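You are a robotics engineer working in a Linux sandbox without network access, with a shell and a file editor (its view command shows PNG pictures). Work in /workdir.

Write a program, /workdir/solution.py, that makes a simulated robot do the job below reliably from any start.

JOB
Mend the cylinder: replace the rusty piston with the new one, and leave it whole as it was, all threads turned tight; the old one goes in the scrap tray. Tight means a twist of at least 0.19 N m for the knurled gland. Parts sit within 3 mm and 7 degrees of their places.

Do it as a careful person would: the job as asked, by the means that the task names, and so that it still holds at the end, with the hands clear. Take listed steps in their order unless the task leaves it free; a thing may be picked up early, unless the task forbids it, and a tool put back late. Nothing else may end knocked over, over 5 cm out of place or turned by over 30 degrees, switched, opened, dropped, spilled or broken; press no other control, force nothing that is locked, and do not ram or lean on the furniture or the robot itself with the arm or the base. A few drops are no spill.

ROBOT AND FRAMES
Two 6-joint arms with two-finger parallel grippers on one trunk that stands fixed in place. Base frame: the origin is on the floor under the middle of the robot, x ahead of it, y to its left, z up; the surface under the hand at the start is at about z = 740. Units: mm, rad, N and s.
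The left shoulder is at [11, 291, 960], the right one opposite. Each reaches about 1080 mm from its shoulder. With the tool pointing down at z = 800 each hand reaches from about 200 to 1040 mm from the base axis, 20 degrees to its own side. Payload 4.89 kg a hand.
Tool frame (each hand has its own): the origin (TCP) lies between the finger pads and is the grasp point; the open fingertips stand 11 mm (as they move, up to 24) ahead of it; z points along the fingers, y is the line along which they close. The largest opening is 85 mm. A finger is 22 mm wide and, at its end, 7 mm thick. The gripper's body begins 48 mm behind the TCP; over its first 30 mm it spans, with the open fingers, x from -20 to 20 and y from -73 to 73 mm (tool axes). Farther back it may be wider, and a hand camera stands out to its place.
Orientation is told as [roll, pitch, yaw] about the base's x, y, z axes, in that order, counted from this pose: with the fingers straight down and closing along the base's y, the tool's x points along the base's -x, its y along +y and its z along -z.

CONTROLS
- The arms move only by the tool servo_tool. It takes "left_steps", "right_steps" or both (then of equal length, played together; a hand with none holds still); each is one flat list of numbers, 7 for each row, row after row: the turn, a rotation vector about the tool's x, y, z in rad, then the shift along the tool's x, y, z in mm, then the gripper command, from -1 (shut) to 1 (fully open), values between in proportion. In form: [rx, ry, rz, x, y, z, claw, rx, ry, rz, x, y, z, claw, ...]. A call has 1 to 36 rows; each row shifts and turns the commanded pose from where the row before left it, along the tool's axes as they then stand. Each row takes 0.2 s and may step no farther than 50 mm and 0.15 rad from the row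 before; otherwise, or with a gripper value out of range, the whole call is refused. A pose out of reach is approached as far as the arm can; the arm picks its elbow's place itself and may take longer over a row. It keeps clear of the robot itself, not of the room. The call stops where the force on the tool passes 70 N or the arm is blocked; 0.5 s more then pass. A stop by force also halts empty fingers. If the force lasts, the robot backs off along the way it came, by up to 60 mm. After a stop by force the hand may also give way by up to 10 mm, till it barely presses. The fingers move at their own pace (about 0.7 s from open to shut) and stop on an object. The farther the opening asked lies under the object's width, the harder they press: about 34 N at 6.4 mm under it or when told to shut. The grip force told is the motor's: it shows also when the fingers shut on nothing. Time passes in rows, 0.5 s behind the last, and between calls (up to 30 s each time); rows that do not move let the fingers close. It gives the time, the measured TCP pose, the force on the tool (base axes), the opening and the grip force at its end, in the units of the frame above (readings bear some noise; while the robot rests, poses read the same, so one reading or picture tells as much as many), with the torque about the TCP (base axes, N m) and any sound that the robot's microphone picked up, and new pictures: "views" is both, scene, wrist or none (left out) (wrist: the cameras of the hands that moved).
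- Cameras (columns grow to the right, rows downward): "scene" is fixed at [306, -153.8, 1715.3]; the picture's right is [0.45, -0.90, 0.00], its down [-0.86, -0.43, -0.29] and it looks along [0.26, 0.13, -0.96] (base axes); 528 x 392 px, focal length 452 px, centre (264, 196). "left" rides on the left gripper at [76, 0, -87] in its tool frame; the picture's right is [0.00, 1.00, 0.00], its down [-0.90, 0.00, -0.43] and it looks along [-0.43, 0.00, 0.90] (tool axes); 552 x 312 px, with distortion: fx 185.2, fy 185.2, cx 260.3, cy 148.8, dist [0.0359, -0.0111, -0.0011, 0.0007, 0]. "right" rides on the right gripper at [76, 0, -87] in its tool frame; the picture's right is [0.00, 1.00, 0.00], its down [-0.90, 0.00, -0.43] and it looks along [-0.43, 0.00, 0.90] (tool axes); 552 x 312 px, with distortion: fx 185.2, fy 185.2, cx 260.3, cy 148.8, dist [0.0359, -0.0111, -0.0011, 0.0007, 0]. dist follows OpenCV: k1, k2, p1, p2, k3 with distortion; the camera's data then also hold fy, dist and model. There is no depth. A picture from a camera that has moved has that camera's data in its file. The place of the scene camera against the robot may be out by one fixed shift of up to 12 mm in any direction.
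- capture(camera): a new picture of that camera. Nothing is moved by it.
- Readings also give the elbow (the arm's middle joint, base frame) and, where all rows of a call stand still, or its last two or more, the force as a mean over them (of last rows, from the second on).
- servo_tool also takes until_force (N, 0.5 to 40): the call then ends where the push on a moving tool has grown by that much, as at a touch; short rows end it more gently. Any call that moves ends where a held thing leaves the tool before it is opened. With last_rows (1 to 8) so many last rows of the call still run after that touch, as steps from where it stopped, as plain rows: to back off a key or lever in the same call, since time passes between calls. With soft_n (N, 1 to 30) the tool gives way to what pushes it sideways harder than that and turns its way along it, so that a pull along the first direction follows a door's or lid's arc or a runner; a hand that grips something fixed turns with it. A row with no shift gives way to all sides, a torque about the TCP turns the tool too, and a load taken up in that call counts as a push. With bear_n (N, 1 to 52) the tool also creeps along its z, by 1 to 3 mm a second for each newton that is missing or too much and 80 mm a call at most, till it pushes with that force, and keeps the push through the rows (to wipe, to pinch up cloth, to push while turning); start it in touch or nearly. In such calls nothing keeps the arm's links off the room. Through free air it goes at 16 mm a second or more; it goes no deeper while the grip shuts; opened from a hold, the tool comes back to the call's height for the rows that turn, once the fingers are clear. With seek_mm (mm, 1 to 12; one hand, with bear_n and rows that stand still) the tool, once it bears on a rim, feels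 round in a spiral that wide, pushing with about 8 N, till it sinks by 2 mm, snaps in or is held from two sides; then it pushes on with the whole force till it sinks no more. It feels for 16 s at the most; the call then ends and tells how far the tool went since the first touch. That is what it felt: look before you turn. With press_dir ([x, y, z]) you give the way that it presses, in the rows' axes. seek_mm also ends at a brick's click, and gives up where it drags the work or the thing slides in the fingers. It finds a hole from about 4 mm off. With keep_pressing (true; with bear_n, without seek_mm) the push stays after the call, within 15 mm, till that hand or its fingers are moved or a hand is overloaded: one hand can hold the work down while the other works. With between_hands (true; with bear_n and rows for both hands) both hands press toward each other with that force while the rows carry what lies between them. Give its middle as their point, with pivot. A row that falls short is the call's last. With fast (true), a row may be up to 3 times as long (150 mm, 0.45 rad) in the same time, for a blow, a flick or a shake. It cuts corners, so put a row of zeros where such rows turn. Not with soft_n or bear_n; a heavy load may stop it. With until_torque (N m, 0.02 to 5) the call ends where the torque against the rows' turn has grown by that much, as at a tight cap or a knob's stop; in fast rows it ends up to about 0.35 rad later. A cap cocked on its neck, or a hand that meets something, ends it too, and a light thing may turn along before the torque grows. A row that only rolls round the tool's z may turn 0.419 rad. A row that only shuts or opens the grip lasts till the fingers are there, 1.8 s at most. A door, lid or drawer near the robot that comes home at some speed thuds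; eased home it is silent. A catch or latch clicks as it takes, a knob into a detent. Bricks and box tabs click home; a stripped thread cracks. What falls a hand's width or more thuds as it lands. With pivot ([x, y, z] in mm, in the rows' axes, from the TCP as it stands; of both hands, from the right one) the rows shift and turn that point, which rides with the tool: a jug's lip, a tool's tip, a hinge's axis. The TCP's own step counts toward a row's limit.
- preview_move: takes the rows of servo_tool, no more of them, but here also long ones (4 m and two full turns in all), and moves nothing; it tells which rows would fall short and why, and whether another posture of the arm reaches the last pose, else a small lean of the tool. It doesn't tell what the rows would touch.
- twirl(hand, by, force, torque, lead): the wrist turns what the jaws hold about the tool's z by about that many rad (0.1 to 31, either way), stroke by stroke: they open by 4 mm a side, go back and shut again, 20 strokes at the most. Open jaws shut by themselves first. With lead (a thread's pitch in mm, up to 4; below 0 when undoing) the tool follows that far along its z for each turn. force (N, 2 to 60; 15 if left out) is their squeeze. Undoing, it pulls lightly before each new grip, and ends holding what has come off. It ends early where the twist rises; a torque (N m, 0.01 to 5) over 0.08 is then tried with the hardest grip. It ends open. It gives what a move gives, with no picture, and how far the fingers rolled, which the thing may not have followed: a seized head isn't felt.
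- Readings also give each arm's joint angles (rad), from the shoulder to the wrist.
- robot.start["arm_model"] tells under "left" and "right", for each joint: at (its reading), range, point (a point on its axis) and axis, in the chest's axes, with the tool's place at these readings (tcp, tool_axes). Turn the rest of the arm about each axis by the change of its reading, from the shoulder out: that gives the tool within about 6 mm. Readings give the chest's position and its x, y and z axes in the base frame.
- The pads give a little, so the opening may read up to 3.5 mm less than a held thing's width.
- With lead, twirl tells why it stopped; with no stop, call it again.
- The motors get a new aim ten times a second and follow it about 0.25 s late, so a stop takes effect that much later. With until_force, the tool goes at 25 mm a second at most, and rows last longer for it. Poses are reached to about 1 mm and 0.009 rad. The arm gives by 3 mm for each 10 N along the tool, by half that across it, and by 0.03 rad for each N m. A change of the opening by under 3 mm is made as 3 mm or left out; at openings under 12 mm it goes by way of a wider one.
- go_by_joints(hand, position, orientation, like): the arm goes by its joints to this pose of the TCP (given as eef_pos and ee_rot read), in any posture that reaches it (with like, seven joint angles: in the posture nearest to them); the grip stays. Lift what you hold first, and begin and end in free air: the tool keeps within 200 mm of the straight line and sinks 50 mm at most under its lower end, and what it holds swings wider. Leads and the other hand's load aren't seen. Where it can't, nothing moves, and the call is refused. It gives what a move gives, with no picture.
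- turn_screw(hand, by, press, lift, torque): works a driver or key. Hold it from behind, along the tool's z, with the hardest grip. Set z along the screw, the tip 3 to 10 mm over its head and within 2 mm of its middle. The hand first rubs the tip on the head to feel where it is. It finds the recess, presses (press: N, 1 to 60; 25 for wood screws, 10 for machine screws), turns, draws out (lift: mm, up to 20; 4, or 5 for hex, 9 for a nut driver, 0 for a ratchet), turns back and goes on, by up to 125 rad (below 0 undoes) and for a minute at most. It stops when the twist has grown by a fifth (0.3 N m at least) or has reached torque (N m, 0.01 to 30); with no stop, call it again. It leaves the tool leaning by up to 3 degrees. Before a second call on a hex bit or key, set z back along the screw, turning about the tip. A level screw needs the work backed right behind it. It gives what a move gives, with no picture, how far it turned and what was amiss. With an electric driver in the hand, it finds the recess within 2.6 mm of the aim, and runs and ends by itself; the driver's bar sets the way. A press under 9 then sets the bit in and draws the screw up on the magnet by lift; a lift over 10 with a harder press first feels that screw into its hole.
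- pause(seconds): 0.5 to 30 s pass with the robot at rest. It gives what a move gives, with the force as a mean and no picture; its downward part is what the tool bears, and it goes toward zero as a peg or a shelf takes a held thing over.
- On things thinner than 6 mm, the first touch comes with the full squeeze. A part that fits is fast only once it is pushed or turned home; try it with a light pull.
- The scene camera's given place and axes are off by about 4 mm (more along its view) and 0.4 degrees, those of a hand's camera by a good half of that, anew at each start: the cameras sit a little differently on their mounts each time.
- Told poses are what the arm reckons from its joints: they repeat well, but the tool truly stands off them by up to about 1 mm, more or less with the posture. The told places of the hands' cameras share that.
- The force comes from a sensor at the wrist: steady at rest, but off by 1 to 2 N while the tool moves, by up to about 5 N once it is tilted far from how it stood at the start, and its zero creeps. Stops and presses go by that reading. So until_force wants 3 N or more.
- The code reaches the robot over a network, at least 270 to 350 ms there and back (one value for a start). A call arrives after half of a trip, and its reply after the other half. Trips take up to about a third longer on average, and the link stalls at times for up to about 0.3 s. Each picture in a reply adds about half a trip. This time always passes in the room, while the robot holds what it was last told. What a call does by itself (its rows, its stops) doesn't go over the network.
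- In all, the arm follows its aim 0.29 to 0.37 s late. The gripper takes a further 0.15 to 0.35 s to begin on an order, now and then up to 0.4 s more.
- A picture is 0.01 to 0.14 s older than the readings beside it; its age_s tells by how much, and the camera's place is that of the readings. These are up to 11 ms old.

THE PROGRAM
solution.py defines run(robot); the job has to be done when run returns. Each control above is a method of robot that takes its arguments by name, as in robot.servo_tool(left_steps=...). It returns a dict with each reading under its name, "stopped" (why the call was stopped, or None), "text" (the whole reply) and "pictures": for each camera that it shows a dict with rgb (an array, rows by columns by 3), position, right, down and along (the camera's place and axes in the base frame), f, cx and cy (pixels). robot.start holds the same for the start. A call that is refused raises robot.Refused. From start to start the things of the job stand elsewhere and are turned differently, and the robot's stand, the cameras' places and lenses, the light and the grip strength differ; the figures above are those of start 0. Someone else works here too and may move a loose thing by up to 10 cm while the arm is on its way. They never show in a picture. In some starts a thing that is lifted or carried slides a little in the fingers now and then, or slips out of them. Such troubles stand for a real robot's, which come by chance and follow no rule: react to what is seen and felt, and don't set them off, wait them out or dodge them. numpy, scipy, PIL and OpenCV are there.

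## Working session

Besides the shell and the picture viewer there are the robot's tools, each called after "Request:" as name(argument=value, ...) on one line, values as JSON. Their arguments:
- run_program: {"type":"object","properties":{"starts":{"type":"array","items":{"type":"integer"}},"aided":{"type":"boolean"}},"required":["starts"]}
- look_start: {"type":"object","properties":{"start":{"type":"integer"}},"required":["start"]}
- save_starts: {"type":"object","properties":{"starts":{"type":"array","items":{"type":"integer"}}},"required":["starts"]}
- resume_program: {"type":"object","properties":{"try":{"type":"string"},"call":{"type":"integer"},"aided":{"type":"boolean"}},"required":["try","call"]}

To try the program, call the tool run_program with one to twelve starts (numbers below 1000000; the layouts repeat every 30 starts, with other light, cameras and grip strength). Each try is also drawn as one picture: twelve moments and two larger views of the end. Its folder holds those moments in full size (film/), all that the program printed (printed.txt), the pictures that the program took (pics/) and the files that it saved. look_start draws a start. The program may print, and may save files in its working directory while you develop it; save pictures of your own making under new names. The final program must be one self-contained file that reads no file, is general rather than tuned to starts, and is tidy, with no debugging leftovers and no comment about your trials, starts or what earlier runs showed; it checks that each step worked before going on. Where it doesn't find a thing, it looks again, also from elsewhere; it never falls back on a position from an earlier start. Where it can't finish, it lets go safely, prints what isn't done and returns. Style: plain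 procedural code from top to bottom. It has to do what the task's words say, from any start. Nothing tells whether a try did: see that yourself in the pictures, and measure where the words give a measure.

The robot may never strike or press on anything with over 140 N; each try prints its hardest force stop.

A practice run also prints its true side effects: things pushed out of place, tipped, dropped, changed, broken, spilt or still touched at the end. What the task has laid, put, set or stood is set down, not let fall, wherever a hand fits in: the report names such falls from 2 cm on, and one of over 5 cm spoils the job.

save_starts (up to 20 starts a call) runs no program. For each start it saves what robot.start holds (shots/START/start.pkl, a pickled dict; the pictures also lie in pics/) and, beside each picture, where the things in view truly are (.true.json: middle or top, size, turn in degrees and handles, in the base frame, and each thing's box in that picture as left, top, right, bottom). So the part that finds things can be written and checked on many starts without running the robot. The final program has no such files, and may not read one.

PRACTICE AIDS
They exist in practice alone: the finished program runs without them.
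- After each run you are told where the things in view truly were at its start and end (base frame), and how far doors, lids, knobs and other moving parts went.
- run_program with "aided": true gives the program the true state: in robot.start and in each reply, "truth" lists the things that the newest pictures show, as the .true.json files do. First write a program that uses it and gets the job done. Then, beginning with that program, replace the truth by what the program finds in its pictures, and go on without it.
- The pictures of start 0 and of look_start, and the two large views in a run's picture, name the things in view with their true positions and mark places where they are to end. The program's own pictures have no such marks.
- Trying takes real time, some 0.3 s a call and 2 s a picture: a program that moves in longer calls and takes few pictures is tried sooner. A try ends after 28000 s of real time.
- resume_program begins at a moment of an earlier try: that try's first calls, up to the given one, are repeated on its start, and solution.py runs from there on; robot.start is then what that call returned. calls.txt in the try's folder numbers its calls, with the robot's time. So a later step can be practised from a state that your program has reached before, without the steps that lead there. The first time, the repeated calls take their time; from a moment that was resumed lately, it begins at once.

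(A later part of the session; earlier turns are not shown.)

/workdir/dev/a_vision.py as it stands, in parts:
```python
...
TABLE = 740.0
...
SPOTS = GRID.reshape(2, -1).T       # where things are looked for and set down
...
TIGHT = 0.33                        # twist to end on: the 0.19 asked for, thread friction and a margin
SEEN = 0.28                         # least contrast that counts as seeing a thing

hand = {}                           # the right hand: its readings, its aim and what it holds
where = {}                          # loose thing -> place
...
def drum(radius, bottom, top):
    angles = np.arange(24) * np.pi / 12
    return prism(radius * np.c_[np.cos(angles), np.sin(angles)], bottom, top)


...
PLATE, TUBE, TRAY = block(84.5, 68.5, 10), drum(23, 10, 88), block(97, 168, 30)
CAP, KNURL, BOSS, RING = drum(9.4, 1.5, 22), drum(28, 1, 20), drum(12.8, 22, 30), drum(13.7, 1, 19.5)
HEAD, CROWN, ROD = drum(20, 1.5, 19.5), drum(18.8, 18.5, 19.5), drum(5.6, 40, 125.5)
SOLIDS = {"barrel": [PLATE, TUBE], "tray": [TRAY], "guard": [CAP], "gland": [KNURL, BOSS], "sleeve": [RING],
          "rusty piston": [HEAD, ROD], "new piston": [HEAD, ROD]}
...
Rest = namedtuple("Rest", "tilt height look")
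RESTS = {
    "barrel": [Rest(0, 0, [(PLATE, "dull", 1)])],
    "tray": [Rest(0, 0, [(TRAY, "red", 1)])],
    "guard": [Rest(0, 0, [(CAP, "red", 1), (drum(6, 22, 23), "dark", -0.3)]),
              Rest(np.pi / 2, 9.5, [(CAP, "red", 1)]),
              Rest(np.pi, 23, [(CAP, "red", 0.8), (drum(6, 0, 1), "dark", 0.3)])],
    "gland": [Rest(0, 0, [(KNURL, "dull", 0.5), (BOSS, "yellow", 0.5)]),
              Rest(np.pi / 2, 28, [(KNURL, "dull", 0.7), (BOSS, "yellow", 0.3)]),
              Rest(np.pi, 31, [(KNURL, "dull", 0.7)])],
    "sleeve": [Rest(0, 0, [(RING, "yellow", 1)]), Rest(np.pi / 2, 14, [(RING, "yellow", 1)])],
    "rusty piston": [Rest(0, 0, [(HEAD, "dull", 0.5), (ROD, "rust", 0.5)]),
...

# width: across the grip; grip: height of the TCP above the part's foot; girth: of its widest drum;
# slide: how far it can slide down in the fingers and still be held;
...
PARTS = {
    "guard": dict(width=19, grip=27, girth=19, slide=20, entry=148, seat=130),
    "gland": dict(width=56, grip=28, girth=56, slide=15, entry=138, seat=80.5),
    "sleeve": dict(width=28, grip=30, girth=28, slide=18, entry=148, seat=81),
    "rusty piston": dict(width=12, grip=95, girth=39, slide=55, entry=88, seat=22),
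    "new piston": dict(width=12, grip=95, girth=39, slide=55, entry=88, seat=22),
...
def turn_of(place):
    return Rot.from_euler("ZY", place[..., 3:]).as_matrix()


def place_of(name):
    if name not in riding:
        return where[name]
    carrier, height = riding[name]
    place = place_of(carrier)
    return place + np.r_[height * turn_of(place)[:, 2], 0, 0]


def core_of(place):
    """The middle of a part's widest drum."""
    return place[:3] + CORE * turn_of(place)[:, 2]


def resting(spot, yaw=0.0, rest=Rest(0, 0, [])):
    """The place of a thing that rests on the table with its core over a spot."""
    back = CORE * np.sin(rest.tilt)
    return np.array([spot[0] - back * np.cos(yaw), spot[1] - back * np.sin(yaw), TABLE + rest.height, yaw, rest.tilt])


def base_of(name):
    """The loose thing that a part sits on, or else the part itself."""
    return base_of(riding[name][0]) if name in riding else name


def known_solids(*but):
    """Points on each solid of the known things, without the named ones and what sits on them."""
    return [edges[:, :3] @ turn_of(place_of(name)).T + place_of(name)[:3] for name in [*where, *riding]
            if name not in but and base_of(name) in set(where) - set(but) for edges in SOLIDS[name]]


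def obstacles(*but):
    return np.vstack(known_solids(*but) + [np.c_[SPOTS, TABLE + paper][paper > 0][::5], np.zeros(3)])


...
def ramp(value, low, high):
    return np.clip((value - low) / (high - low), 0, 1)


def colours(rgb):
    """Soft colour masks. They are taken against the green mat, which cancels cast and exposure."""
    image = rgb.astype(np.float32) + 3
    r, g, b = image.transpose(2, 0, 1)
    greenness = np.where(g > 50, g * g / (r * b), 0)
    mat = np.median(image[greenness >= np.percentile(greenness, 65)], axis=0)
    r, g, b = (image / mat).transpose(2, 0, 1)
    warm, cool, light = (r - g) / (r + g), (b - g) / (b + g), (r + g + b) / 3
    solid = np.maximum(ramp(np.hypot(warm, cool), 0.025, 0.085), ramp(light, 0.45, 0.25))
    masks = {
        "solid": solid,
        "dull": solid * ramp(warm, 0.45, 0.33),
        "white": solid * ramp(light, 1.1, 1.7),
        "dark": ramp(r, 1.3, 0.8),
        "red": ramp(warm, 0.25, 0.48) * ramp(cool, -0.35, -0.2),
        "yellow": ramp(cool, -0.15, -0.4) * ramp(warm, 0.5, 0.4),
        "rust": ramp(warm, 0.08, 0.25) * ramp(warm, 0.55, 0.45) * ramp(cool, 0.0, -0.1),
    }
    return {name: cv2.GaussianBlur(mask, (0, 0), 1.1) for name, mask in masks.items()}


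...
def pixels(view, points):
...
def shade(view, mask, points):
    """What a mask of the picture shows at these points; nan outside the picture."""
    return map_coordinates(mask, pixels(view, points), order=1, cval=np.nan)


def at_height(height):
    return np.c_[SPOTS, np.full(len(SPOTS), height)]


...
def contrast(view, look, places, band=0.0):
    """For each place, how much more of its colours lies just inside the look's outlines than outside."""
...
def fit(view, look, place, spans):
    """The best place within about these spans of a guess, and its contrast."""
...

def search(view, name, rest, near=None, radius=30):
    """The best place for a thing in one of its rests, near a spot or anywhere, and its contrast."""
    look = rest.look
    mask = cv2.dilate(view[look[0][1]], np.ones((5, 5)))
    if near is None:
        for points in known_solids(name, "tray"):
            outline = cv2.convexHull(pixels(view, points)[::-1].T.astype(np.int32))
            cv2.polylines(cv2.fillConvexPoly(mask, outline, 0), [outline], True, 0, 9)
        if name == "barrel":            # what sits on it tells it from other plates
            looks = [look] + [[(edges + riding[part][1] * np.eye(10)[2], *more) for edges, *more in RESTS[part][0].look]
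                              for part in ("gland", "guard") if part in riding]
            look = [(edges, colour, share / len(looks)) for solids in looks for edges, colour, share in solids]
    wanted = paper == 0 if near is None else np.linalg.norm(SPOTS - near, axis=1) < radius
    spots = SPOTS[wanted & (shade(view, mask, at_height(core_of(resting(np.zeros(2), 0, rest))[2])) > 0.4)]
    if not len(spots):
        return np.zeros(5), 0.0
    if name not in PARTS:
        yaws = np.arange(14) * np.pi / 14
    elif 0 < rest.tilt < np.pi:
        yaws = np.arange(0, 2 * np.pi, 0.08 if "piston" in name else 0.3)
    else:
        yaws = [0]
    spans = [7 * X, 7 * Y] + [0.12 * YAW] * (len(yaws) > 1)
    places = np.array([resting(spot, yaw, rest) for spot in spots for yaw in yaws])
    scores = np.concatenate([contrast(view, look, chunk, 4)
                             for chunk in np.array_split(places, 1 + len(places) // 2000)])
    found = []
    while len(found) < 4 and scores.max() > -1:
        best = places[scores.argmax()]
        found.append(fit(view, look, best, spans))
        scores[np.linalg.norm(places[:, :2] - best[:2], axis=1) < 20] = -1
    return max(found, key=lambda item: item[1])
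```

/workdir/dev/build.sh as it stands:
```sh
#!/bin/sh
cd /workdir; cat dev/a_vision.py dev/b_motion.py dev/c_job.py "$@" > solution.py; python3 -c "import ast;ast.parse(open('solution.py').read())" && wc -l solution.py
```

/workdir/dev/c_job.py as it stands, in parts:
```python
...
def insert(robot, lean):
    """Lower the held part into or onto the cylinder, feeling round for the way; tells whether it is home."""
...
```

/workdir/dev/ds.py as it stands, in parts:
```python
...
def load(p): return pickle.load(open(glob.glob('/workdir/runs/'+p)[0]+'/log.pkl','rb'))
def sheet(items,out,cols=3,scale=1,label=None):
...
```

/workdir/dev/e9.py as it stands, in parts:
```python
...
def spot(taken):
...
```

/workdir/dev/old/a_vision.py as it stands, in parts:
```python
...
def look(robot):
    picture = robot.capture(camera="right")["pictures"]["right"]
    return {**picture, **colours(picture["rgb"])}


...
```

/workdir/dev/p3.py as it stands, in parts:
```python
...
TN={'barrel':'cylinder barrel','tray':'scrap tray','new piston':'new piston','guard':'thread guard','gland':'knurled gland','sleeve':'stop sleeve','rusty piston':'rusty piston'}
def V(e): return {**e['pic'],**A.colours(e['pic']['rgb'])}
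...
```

```bash
cd /workdir && cat dev/p3.py dev/p5.py dev/ds.py; ls runs | tr '\n' ' '; for d in runs/015_* runs/017_*; do grep -B3 -A1 "slipped" $d/log.txt | cut -c1-150 | sed "s|^|$(basename $d) |; s/  */ /g" | grep -v "^.* --" | grep "the held\|slipped\|take"; done
```

```text
import sys,time; sys.path.insert(0,'dev')
from ds import *; import a_vision as A
np.set_printoptions(suppress=True,precision=2,linewidth=170)
TN={'barrel':'cylinder barrel','tray':'scrap tray','new piston':'new piston','guard':'thread guard','gland':'knurled gland','sleeve':'stop sleeve','rusty piston':'rusty piston'}
def V(e): return {**e['pic'],**A.colours(e['pic']['rgb'])}
if __name__=='__main__':
  res={}
  for d in sorted(glob.glob('runs/01[57]_start*')):
    L=load(d[5:]); i=0
    e=L[0]; v=V(e); o=d[9:]
    for n in ('barrel','new piston','tray'):
        A.riding.update(e['riding']); p,s=A.search(v,n); o+=' %s %.2f err %.0f'%(n,s,np.linalg.norm(p[:2]-L[3]['known'].get(TN[n],{'centre':[0,0]})['centre'][:2]))
    print(o)
    while i<len(L)-1:
        e,f=L[i],L[i+1]
        if e['tag'].startswith('locate') and f['tag']==e['tag']:
            n=e['tag'][7:]; t=f['known'][TN[n]]; i+=2
            if t['tilt']>5 or np.linalg.norm(e['where'][n][:2]-t['centre'][:2])>15: continue
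            r=[A.search(V(x),n,(0,0),np.array(t['centre'][:2]),30) for x in (e,f)]
            key=n+(' '+'+'.join(k[:5] for k in e['riding'] if k in('guard','gland')) if n=='barrel' else '')+(' held' if e['hand']['held'] else '')
            res.setdefault(key,[]).append([min(r[0][1],r[1][1]),*((r[0][0]+r[1][0])[:2]/2-t['centre'][:2])])
        else: i+=1
  for k,a in res.items():
    a=np.array(a); print('%-28s'%k,len(a),'score min/med %.2f %.2f'%(a[:,0].min(),np.median(a[:,0])),'mean',a[:,1:].mean(0),'sd',a[:,1:].std(0),'max',np.abs(a[:,1:]).max())
import sys; sys.path.insert(0,'dev')
from p3 import *
out={}
for d in sorted(glob.glob('runs/017_start*'))[2:12:2]:
    L=load(d[5:]); s=int(d.split('start')[1])%30
    st=pickle.load(open('shots/%d/start.pkl'%s,'rb')); A.paper[:]=0
    for c in ('left','right'): A.map_leaflets(st['pictures'][c])
    K=L[6]['known']
    for e in [e for e in L[:5] if e['tag'].startswith('look_round')][:3]:
        v=V(e); A.where.clear(); A.where.update(L[6]['where']); A.where.pop('guard',None); A.riding.clear(); A.riding.update(L[0]['riding']); A.riding['xx']=('barrel',0); A.SOLIDS['xx']=[A.KNURL+76*np.eye(10)[2],A.BOSS+76*np.eye(10)[2],A.CAP+130*np.eye(10)[2],A.ROD+22*np.eye(10)[2]]
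        for n in A.PARTS:
            for k,rest in enumerate(A.RESTS[n]):
                if n=='new piston': continue
                p,sc=A.search(v,n,rest)
                nm,dd=min(((m,np.linalg.norm(np.array(t['centre'][:2])-p[:2])) for m,t in K.items() if m not in('thread guard','knurled gland','rusty piston','stop sleeve')),key=lambda x:x[1])
                out.setdefault((n,k),[]).append((round(float(sc),2),nm[:12],int(dd),[int(p[0]),int(p[1])]))
for k,v in out.items():
    v.sort(reverse=True); seen=set(); o=[]
    for x in v:
        if x[1] not in seen: seen.add(x[1]); o.append(x)
    print(k,o[:4])
import pickle, glob, numpy as np, cv2
def load(p): return pickle.load(open(glob.glob('/workdir/runs/'+p)[0]+'/log.pkl','rb'))
def sheet(items,out,cols=3,scale=1,label=None):
    ims=[]
    for i,e in enumerate(items):
        im=e['pic']['rgb'] if isinstance(e,dict) else e
        im=cv2.resize(np.ascontiguousarray(im),None,fx=scale,fy=scale,interpolation=cv2.INTER_CUBIC)
        t=label[i] if label else (e['tag'] if isinstance(e,dict) else '')
        cv2.putText(im,t,(4,14),0,.45,(255,255,0),1); ims.append(im)
    H=max(i.shape[0] for i in ims); W=max(i.shape[1] for i in ims); R=-(-len(ims)//cols)
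    o=np.zeros((R*H,cols*W,3),np.uint8)
    for k,i in enumerate(ims): o[k//cols*H:k//cols*H+i.shape[0],k%cols*W:k%cols*W+i.shape[1]]=i
    cv2.imwrite(out,o[...,::-1])
003_start0 004_start0 005_start0 006_start0 007_start0 008_start0 009_start0 010_start0 011_start1 011_start2 012_start3 012_start4 012_start5 012_start6 012_start7 012_start8 013_start9 014_start4 014_start9 015_start10 015_start19 015_start25 015_start26 016_start19 017_start11 017_start12 017_start13 017_start14 017_start15 017_start16 017_start17 017_start18 017_start20 017_start21 017_start22 017_start23 018_start31 018_start42 019_start13 015_start19 The gland slipped out of the fingers.
017_start11 The new piston slipped out of the fingers.
017_start11 289.7 #108 take new piston 0.00
017_start11 The rusty piston slipped out of the fingers.
017_start11 616.8 #233 take rusty piston 0.52
017_start11 The rusty piston slipped out of the fingers.
017_start11 643.0 #242 take rusty piston 0.52
017_start13 The guard slipped out of the fingers.
017_start13 545.2 #210 take guard 0.00
017_start13 The guard slipped out of the fingers.
017_start23 The gland slipped out of the fingers.
017_start23 The gland slipped out of the fingers.
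```

```bash
cd /workdir && for d in runs/015_* runs/017_*; do grep -B5 "slipped" $d/log.txt | cut -c1-150 | sed "s|^|$(basename $d | cut -c5-) |; s/  */ /g" | grep -v "locate\|free_spot\|^[a-z0-9]* -> \[" ; done; grep -c . runs/017_start11/calls.txt; grep -n "left the tool" -B2 runs/017_start1[13]/calls.txt runs/017_start23/calls.txt | cut -c1-220 | head -40
```

```text
start19 sight barrel pic 9 [658.7 -30.3 740. 0.5 0. ] 0.40
start19 -> hold [ 0.1 0. 28.5] yaw 0.00 op 56.0
start19 181.4 #70 set_down [680.0, -155.0]
start19 190.6 #73 find_dropped
start19 The gland slipped out of the fingers.
start11 -> hold [-0.8 -0. 95.2] yaw 0.00 op 11.6
start11 264.7 #98 insert 0.00
start11 287.4 #107 find_dropped
start11 The new piston slipped out of the fingers.
start11 --
start11 -> hold [43.2 -0. 85.2] yaw -0.00 op 11.9
start11 HEARD ['heard: thud']
start11 614.6 #232 find_dropped
start11 The rusty piston slipped out of the fingers.
start11 --
start11 -> hold [42.4 -0. 84.2] yaw 0.00 op 11.6
start11 HEARD ['heard: thud']
start11 640.8 #241 find_dropped
start11 The rusty piston slipped out of the fingers.
start13 -> hold [-0.3 -0. 26.3] yaw 0.00 op 18.9
start13 541.3 #208 insert 0.00
start13 543.2 #209 find_dropped
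start13 The guard slipped out of the fingers.
start13 --
start13 -> hold [ 0.1 -0. 27.6] yaw 0.00 op 18.9
start13 902.2 #363 insert 0.00
start13 HEARD ['heard: thud, thud']
start13 905.0 #364 find_dropped
start13 The guard slipped out of the fingers.
start23 -> hold [-0.4 0. 28.3] yaw 0.00 op 55.5
start23 187.4 #71 set_down [615.0, -265.0]
start23 HEARD ['heard: thud']
start23 196.4 #74 find_dropped
start23 The gland slipped out of the fingers.
start23 --
start23 sight gland pic 13 [ 606.7 -329.7 740. 0. 0. ] 0.31
start23 -> hold [ 0. 0. 28.5] yaw -0.00 op 56.1
start23 225.8 #85 set_down [495.0, -75.0]
start23 227.8 #86 find_dropped
start23 The gland slipped out of the fingers.
335
```

```bash
cd /workdir && cat > dev/p6.py <<'EOF'
import sys; sys.path.insert(0,'dev')
from p3 import *
# seated scores
SEAT={'guard':130,'gland':78,'rusty piston':22,'new piston':22,'sleeve':42}
LOOKS={'guard':[(A.CAP,'red',1)],'gland':[(A.BOSS,'yellow',1)],'rusty piston':[(A.drum(5.6,70,125.5),'rust',1)],'new piston':[(A.drum(5.6,105,125.5),'solid',1)],'sleeve':[(A.drum(13.7,15,19.5),'yellow',1)]}
res={}; ims=[]; seen=set()
for d in sorted(glob.glob('runs/01[57]_start*')):
    L=load(d[5:]); i=0
    while i<len(L)-1:
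        e,f=L[i],L[i+1]
        if e['tag'].startswith('locate') and f['tag']==e['tag']:
            n=e['tag'][7:]; i+=2
            if n not in('barrel','rusty piston') or e['hand']['held']: continue
            t=f['known'][TN[n]]
            if t['tilt']>5 or np.linalg.norm(e['where'][n][:2]-t['centre'][:2])>15: continue
            vs=[V(e),V(f)]
            for p in SEAT:
                if n=='rusty piston' and p!='sleeve': continue
                k=f['known'].get(TN[p]); 
                there=bool(k) and np.linalg.norm(np.array(k['centre'][:2])-t['centre'][:2])<4
                pl=np.r_[t['centre'][:2],740+(SEAT[p] if n=='barrel' else 20),0,0]
                s=[A.fit(v,LOOKS[p],pl,[2.5*A.X,2.5*A.Y])[1] for v in vs]
                st='+'.join(sorted(x[:3] for x in e['riding']))
                res.setdefault((n,p,st,there),[]).append(np.mean(s))
            if (n,st) not in seen:
                seen.add((n,st)); ims.append(e['pic']['rgb'][60:260,160:360])
        else: i+=1
for k,a in sorted(res.items()): print(k,len(a),'%.2f %.2f %.2f'%(min(a),np.median(a),max(a)))
sheet(ims,'m0.png',4,2,['']*len(ims))
EOF
python3 dev/p6.py
```

```text
('barrel', 'gland', 'gla+gua+rus+sle', np.True_) 16 0.40 0.43 0.45
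('barrel', 'gland', 'gla+rus+sle', np.True_) 32 0.45 0.50 0.53
('barrel', 'gland', 'new+sle', np.False_) 1 0.01 0.01 0.01
('barrel', 'gland', 'rus+sle', np.False_) 16 0.12 0.15 0.32
('barrel', 'guard', 'gla+gua+rus+sle', np.True_) 16 0.53 0.62 0.65
('barrel', 'guard', 'gla+rus+sle', np.False_) 32 0.04 0.05 0.07
('barrel', 'guard', 'new+sle', np.False_) 1 0.00 0.00 0.00
('barrel', 'guard', 'rus+sle', np.False_) 16 0.03 0.04 0.05
('barrel', 'new piston', 'gla+gua+rus+sle', np.False_) 16 0.14 0.23 0.24
('barrel', 'new piston', 'gla+rus+sle', np.False_) 32 0.14 0.24 0.29
('barrel', 'new piston', 'new+sle', np.True_) 1 0.42 0.42 0.42
('barrel', 'new piston', 'rus+sle', np.False_) 16 0.31 0.40 0.44
('barrel', 'rusty piston', 'gla+gua+rus+sle', np.True_) 16 0.07 0.17 0.20
('barrel', 'rusty piston', 'gla+rus+sle', np.True_) 32 0.29 0.34 0.38
('barrel', 'rusty piston', 'new+sle', np.False_) 1 0.01 0.01 0.01
('barrel', 'rusty piston', 'rus+sle', np.True_) 16 0.28 0.31 0.34
('barrel', 'sleeve', 'gla+gua+rus+sle', False) 16 0.08 0.15 0.17
('barrel', 'sleeve', 'gla+rus+sle', False) 32 0.04 0.12 0.15
('barrel', 'sleeve', 'new+sle', np.False_) 1 0.01 0.01 0.01
('barrel', 'sleeve', 'rus+sle', np.True_) 16 0.18 0.25 0.31
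('rusty piston', 'sleeve', 'gla+gua+new+sle', np.False_) 13 0.00 0.01 0.02
('rusty piston', 'sleeve', 'new+sle', np.True_) 16 0.47 0.49 0.52
```

View /workdir/m0.png

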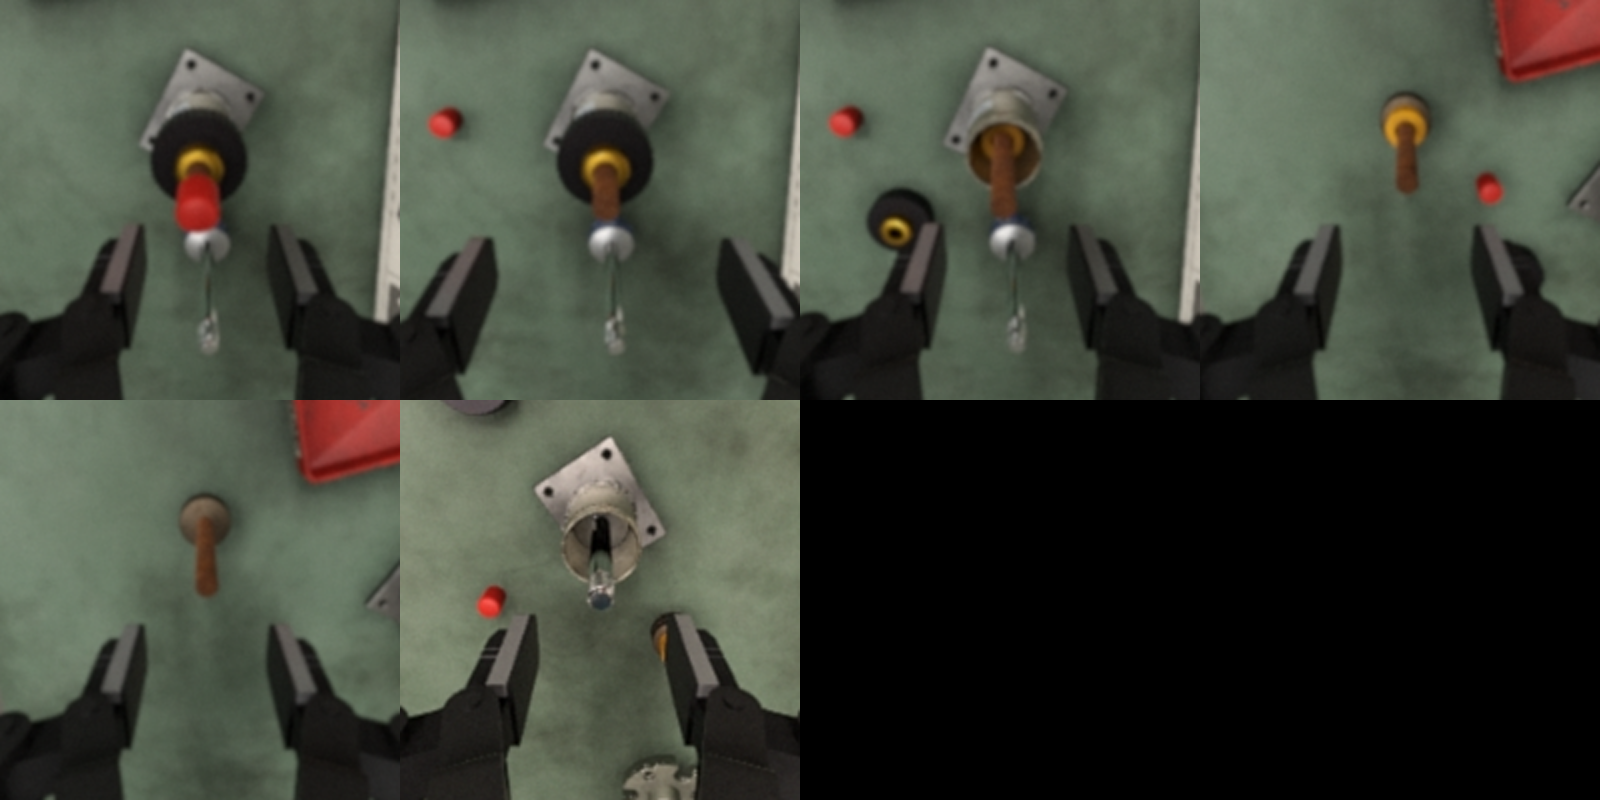

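```bash
cd /workdir && mkdir -p dev/old2 && cp dev/a_vision.py dev/b_motion.py dev/c_job.py dev/old2/ && python3 - <<'EOF'
import re
p='dev/a_vision.py'; s=open(p).read()
def rep(a,b):
    global s
    assert s.count(a)==1,(a,s.count(a)); s=s.replace(a,b)
rep('''SEEN = 0.28                         # least contrast that counts as seeing a thing
''','''SEEN = 0.3                          # least contrast that counts as seeing a thing
SCREWED = ("barrel", 76)            # how the gland sits when it is on its thread
''')
rep('''CAP, KNURL, BOSS, RING''','''CAP, KNURL, BOSS, RING''')
rep('''    "guard": [Rest(0, 0, [(CAP, "red", 1), (drum(6, 22, 23), "dark", -0.3)]),
              Rest(np.pi / 2, 9.5, [(CAP, "red", 1)]),
              Rest(np.pi, 23, [(CAP, "red", 0.8), (drum(6, 0, 1), "dark", 0.3)])],
    "gland": [Rest(0, 0, [(KNURL, "dull", 0.5), (BOSS, "yellow", 0.5)]),
              Rest(np.pi / 2, 28, [(KNURL, "dull", 0.7), (BOSS, "yellow", 0.3)]),
              Rest(np.pi, 31, [(KNURL, "dull", 0.7)])],
''','''    "guard": [Rest(0, 0, [(CAP, "red", 1), (drum(6, 22, 23), "dark", -0.3)]),
              Rest(np.pi / 2, 9.5, [(CAP, "red", 1)]),
              Rest(np.pi, 23, [(CAP, "red", 0.8), (drum(6, 0, 1), "dark", 0.3)])],
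    "gland": [Rest(0, 0, [(KNURL, "black", 0.5), (BOSS, "yellow", 0.5)]),
              Rest(np.pi / 2, 28, [(KNURL, "black", 0.7), (BOSS, "yellow", 0.3)]),
              Rest(np.pi, 31, [(KNURL, "black", 0.7)])],
''')
rep('''# width: across the grip;''','''WHOLE = [(PLATE, "dull", 0.4), (drum(12.8, 98, 106), "yellow", 0.3), (drum(9.4, 131, 152), "red", 0.3)]

# What shows of a part that sits on or in the cylinder.
SIGNS = {"guard": [(CAP, "red", 1)], "gland": [(KNURL, "black", 1)], "sleeve": [(drum(13.7, 15, 19.5), "yellow", 2.5)],
         "rusty piston": [(drum(5.6, 70, 125.5), "rust", 2)], "new piston": [(drum(5.6, 105, 125.5), "solid", 1.6)]}

# width: across the grip;''')
rep('''def known_solids(*but):
    """Points on each solid of the known things, without the named ones and what sits on them."""
    return [edges[:, :3] @ turn_of(place_of(name)).T + place_of(name)[:3] for name in [*where, *riding]
            if name not in but and base_of(name) in set(where) - set(but) for edges in SOLIDS[name]]


def obstacles(*but):
    return np.vstack(known_solids(*but) + [np.c_[SPOTS, TABLE + paper][paper > 0][::5], np.zeros(3)])
''','''def known(*but):
    """The things whose places are known, without the named ones and what sits on them."""
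    return [name for name in [*where, *riding] if name not in but and base_of(name) in set(where) - set(but)]


def solids(names):
    """Points on each solid of these things."""
    return [edges[:, :3] @ turn_of(place_of(name)).T + place_of(name)[:3] for name in names for edges in SOLIDS[name]]


def obstacles(*but):
    return np.vstack(solids(known(*but)) + [np.c_[SPOTS, TABLE + paper][paper > 0][::5], np.zeros(3)])


def distances(spot):
    return np.linalg.norm(SPOTS - spot[:2], axis=1)
''')
rep('''        "dark": ramp(r, 1.3, 0.8),
''','''        "dark": ramp(r, 1.3, 0.8),
        "black": ramp(g, 0.75, 0.45) * ramp(r, 1.3, 1.0),
''')
a=s.index('def search('); b=s.index('    if not len(spots):')
s=s[:a]+'''def search(view, name, rest, wanted):
    """The best place for a thing in one of its rests among the wanted spots, and its contrast."""
    mask = cv2.dilate(view[rest.look[0][1]], np.ones((5, 5)))
    alike = {"guard": ["tray"], "sleeve": ["gland"], "tray": []}.get(name, ["barrel", *PARTS])
    for points in solids(set(known(name)) & set(alike)):
        cv2.fillConvexPoly(mask, cv2.convexHull(pixels(view, points)[::-1].T.astype(np.int32)), 0)
    spots = SPOTS[wanted & (shade(view, mask, at_height(core_of(resting(np.zeros(2), 0, rest))[2])) > 0.4)]
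'''+s[b:]
rep('contrast(view, look, chunk, 4)','contrast(view, rest.look, chunk, 4)')
rep('found.append(fit(view, look, best, spans))','found.append(fit(view, rest.look, best, spans))')
open(p,'w').write(s)
EOF
cat > dev/p7.py <<'EOF'
import sys; sys.path.insert(0,'dev')
from p3 import *
# accuracy of gland looks + seated scores
res={}
for d in sorted(glob.glob('runs/01[57]_start*')):
    L=load(d[5:]); i=0
    while i<len(L)-1:
        e,f=L[i],L[i+1]
        if e['tag'].startswith('locate') and f['tag']==e['tag']:
            n=e['tag'][7:]; i+=2
            t=f['known'][TN[n]]
            if e['hand']['held'] or t['tilt']>5 or np.linalg.norm(e['where'][n][:2]-t['centre'][:2])>15: continue
            vs=[V(e),V(f)]
            if n=='gland':
                for col in ('dull','black'):
                    for k,rest in enumerate(A.RESTS[n]):
                        rest=rest._replace(look=[(ed,col if c=='black' else c,sh) for ed,c,sh in rest.look])
                        r=[A.search(v,n,rest,A.distances(np.array(t['centre']))<30) for v in vs]
                        res.setdefault((col,k),[]).append([(r[0][1]+r[1][1])/2,*((r[0][0]+r[1][0])[:2]/2-t['centre'][:2])])
            if n=='barrel':
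                pl=np.r_[t['centre'][:2],740+78,0,0]
                res.setdefault(('seat','+'.join(sorted(x[:3] for x in e['riding']))),[]).append([np.mean([A.fit(v,A.SIGNS['gland'],pl,[2.5*A.X,2.5*A.Y])[1] for v in vs]),0,0])
        else: i+=1
for k,a in res.items():
    a=np.array(a); print(k,len(a),'score %.2f %.2f %.2f'%(a[:,0].min(),np.median(a[:,0]),a[:,0].max()),'mean',a[:,1:].mean(0),'sd',a[:,1:].std(0),'max %.1f'%np.abs(a[:,1:]).max())
EOF
python3 dev/p7.py
```

```text
('seat', 'gla+gua+rus+sle') 16 score 0.30 0.37 0.41 mean [0. 0.] sd [0. 0.] max 0.0
('seat', 'gla+rus+sle') 32 score 0.31 0.39 0.44 mean [0. 0.] sd [0. 0.] max 0.0
('seat', 'rus+sle') 16 score 0.05 0.11 0.18 mean [0. 0.] sd [0. 0.] max 0.0
('dull', 0) 17 score 0.51 0.56 0.62 mean [-0.14 -0.04] sd [0.56 0.73] max 1.5
('dull', 1) 17 score 0.27 0.28 0.29 mean [-4.49  0.65] sd [9.18 4.52] max 17.3
('dull', 2) 17 score 0.34 0.37 0.44 mean [ 0.07 -1.19] sd [0.63 0.94] max 2.6
('black', 0) 17 score 0.37 0.44 0.48 mean [ 0.6  -3.19] sd [0.93 1.57] max 5.0
('black', 1) 17 score 0.24 0.27 0.29 mean [ 5.74 -4.6 ] sd [6.36 5.71] max 22.6
('black', 2) 17 score 0.20 0.30 0.32 mean [ 0.93 -3.48] sd [0.84 0.89] max 4.7
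('seat', 'new+sle') 1 score 0.09 0.09 0.09 mean [0. 0.] sd [0. 0.] max 0.0
```

```bash
cd /workdir && cat > dev/p8.py <<'EOF'
import sys; sys.path.insert(0,'dev')
from p3 import *
res={}
ang=np.arange(36)*np.pi/18
for d in sorted(glob.glob('runs/01[57]_start*')):
    L=load(d[5:])
    for e in L:
        if e['tag']=='locate barrel' and not e['hand']['held'] and TN['barrel'] in e['known']:
            t=e['known'][TN['barrel']]
            if np.linalg.norm(e['where']['barrel'][:2]-t['centre'][:2])>15: continue
            im=e['pic']['rgb'].astype(np.float32)+3; r,g,b=im.transpose(2,0,1); gr=np.where(g>50,g*g/(r*b),0); mat=np.median(im[gr>=np.percentile(gr,65)],axis=0); q=im/mat
            pts=np.c_[t['centre'][0]+22*np.cos(ang),t['centre'][1]+22*np.sin(ang),np.full(36,740+99)]
            val=np.array([A.shade(e['pic'],q[...,c],pts) for c in range(3)])
            res.setdefault('gland' in e['riding'],[]).append(np.r_[np.percentile(val[0],[10,50,80]),np.percentile(val[1],[10,50,80])])
for k,a in res.items(): a=np.array(a); print(k,len(a),'\n',a.min(0),'\n',np.median(a,0),'\n',a.max(0))
EOF
python3 dev/p8.py
```

```text
True 96 
 [0.16 0.25 0.29 0.12 0.2  0.24] 
 [0.32 0.58 0.99 0.21 0.45 0.67] 
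 [0.83 1.12 1.46 0.53 0.91 1.16]
False 34 
 [0.35 0.7  0.86 0.22 0.55 0.72] 
 [0.56 0.92 1.07 0.35 0.84 0.99] 
 [0.89 1.09 1.37 0.8  1.06 1.23]
```

```bash
cd /workdir && sed -i '/"black": ramp/d; s/(KNURL, "black", 0\.\([57]\))/(KNURL, "dull", 0.\1)/g' dev/a_vision.py && cat > dev/p8.py <<'EOF'
import sys; sys.path.insert(0,'dev')
from p3 import *
res={}
LK={'boss':[(A.BOSS,'yellow',1)],'top':[(A.drum(12.8,29,30),'yellow',1)],'knurl':[(A.KNURL,'dull',1)],'ktop':[(A.drum(28,19,20),'dull',1)],'both':[(A.KNURL,'dull',.5),(A.BOSS,'yellow',.5)]}
for d in sorted(glob.glob('runs/01[57]_start*')):
    L=load(d[5:]); i=0
    while i<len(L)-1:
        e,f=L[i],L[i+1]
        if e['tag']=='locate barrel' and f['tag']==e['tag']:
            i+=2; t=f['known'][TN['barrel']]
            if e['hand']['held'] or np.linalg.norm(e['where']['barrel'][:2]-t['centre'][:2])>15: continue
            vs=[V(e),V(f)]; pl=np.r_[t['centre'][:2],740+78,0,0]
            for k,l in LK.items(): res.setdefault((k,'gland' in e['riding']),[]).append(np.mean([A.fit(v,l,pl,[2*A.X,2*A.Y])[1] for v in vs]))
        else: i+=1
for k,a in sorted(res.items()): print(k,len(a),'%.2f %.2f %.2f'%(min(a),np.median(a),max(a)))
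EOF
python3 dev/p8.py
```

```text
('boss', False) 17 0.01 0.12 0.31
('boss', True) 48 0.40 0.49 0.53
('both', False) 17 0.05 0.11 0.23
('both', True) 48 0.30 0.40 0.46
('knurl', False) 17 0.09 0.15 0.23
('knurl', True) 48 0.24 0.34 0.43
('ktop', False) 17 0.08 0.14 0.22
('ktop', True) 48 0.26 0.38 0.49
('top', False) 17 0.00 0.13 0.22
('top', True) 48 0.41 0.49 0.54
```

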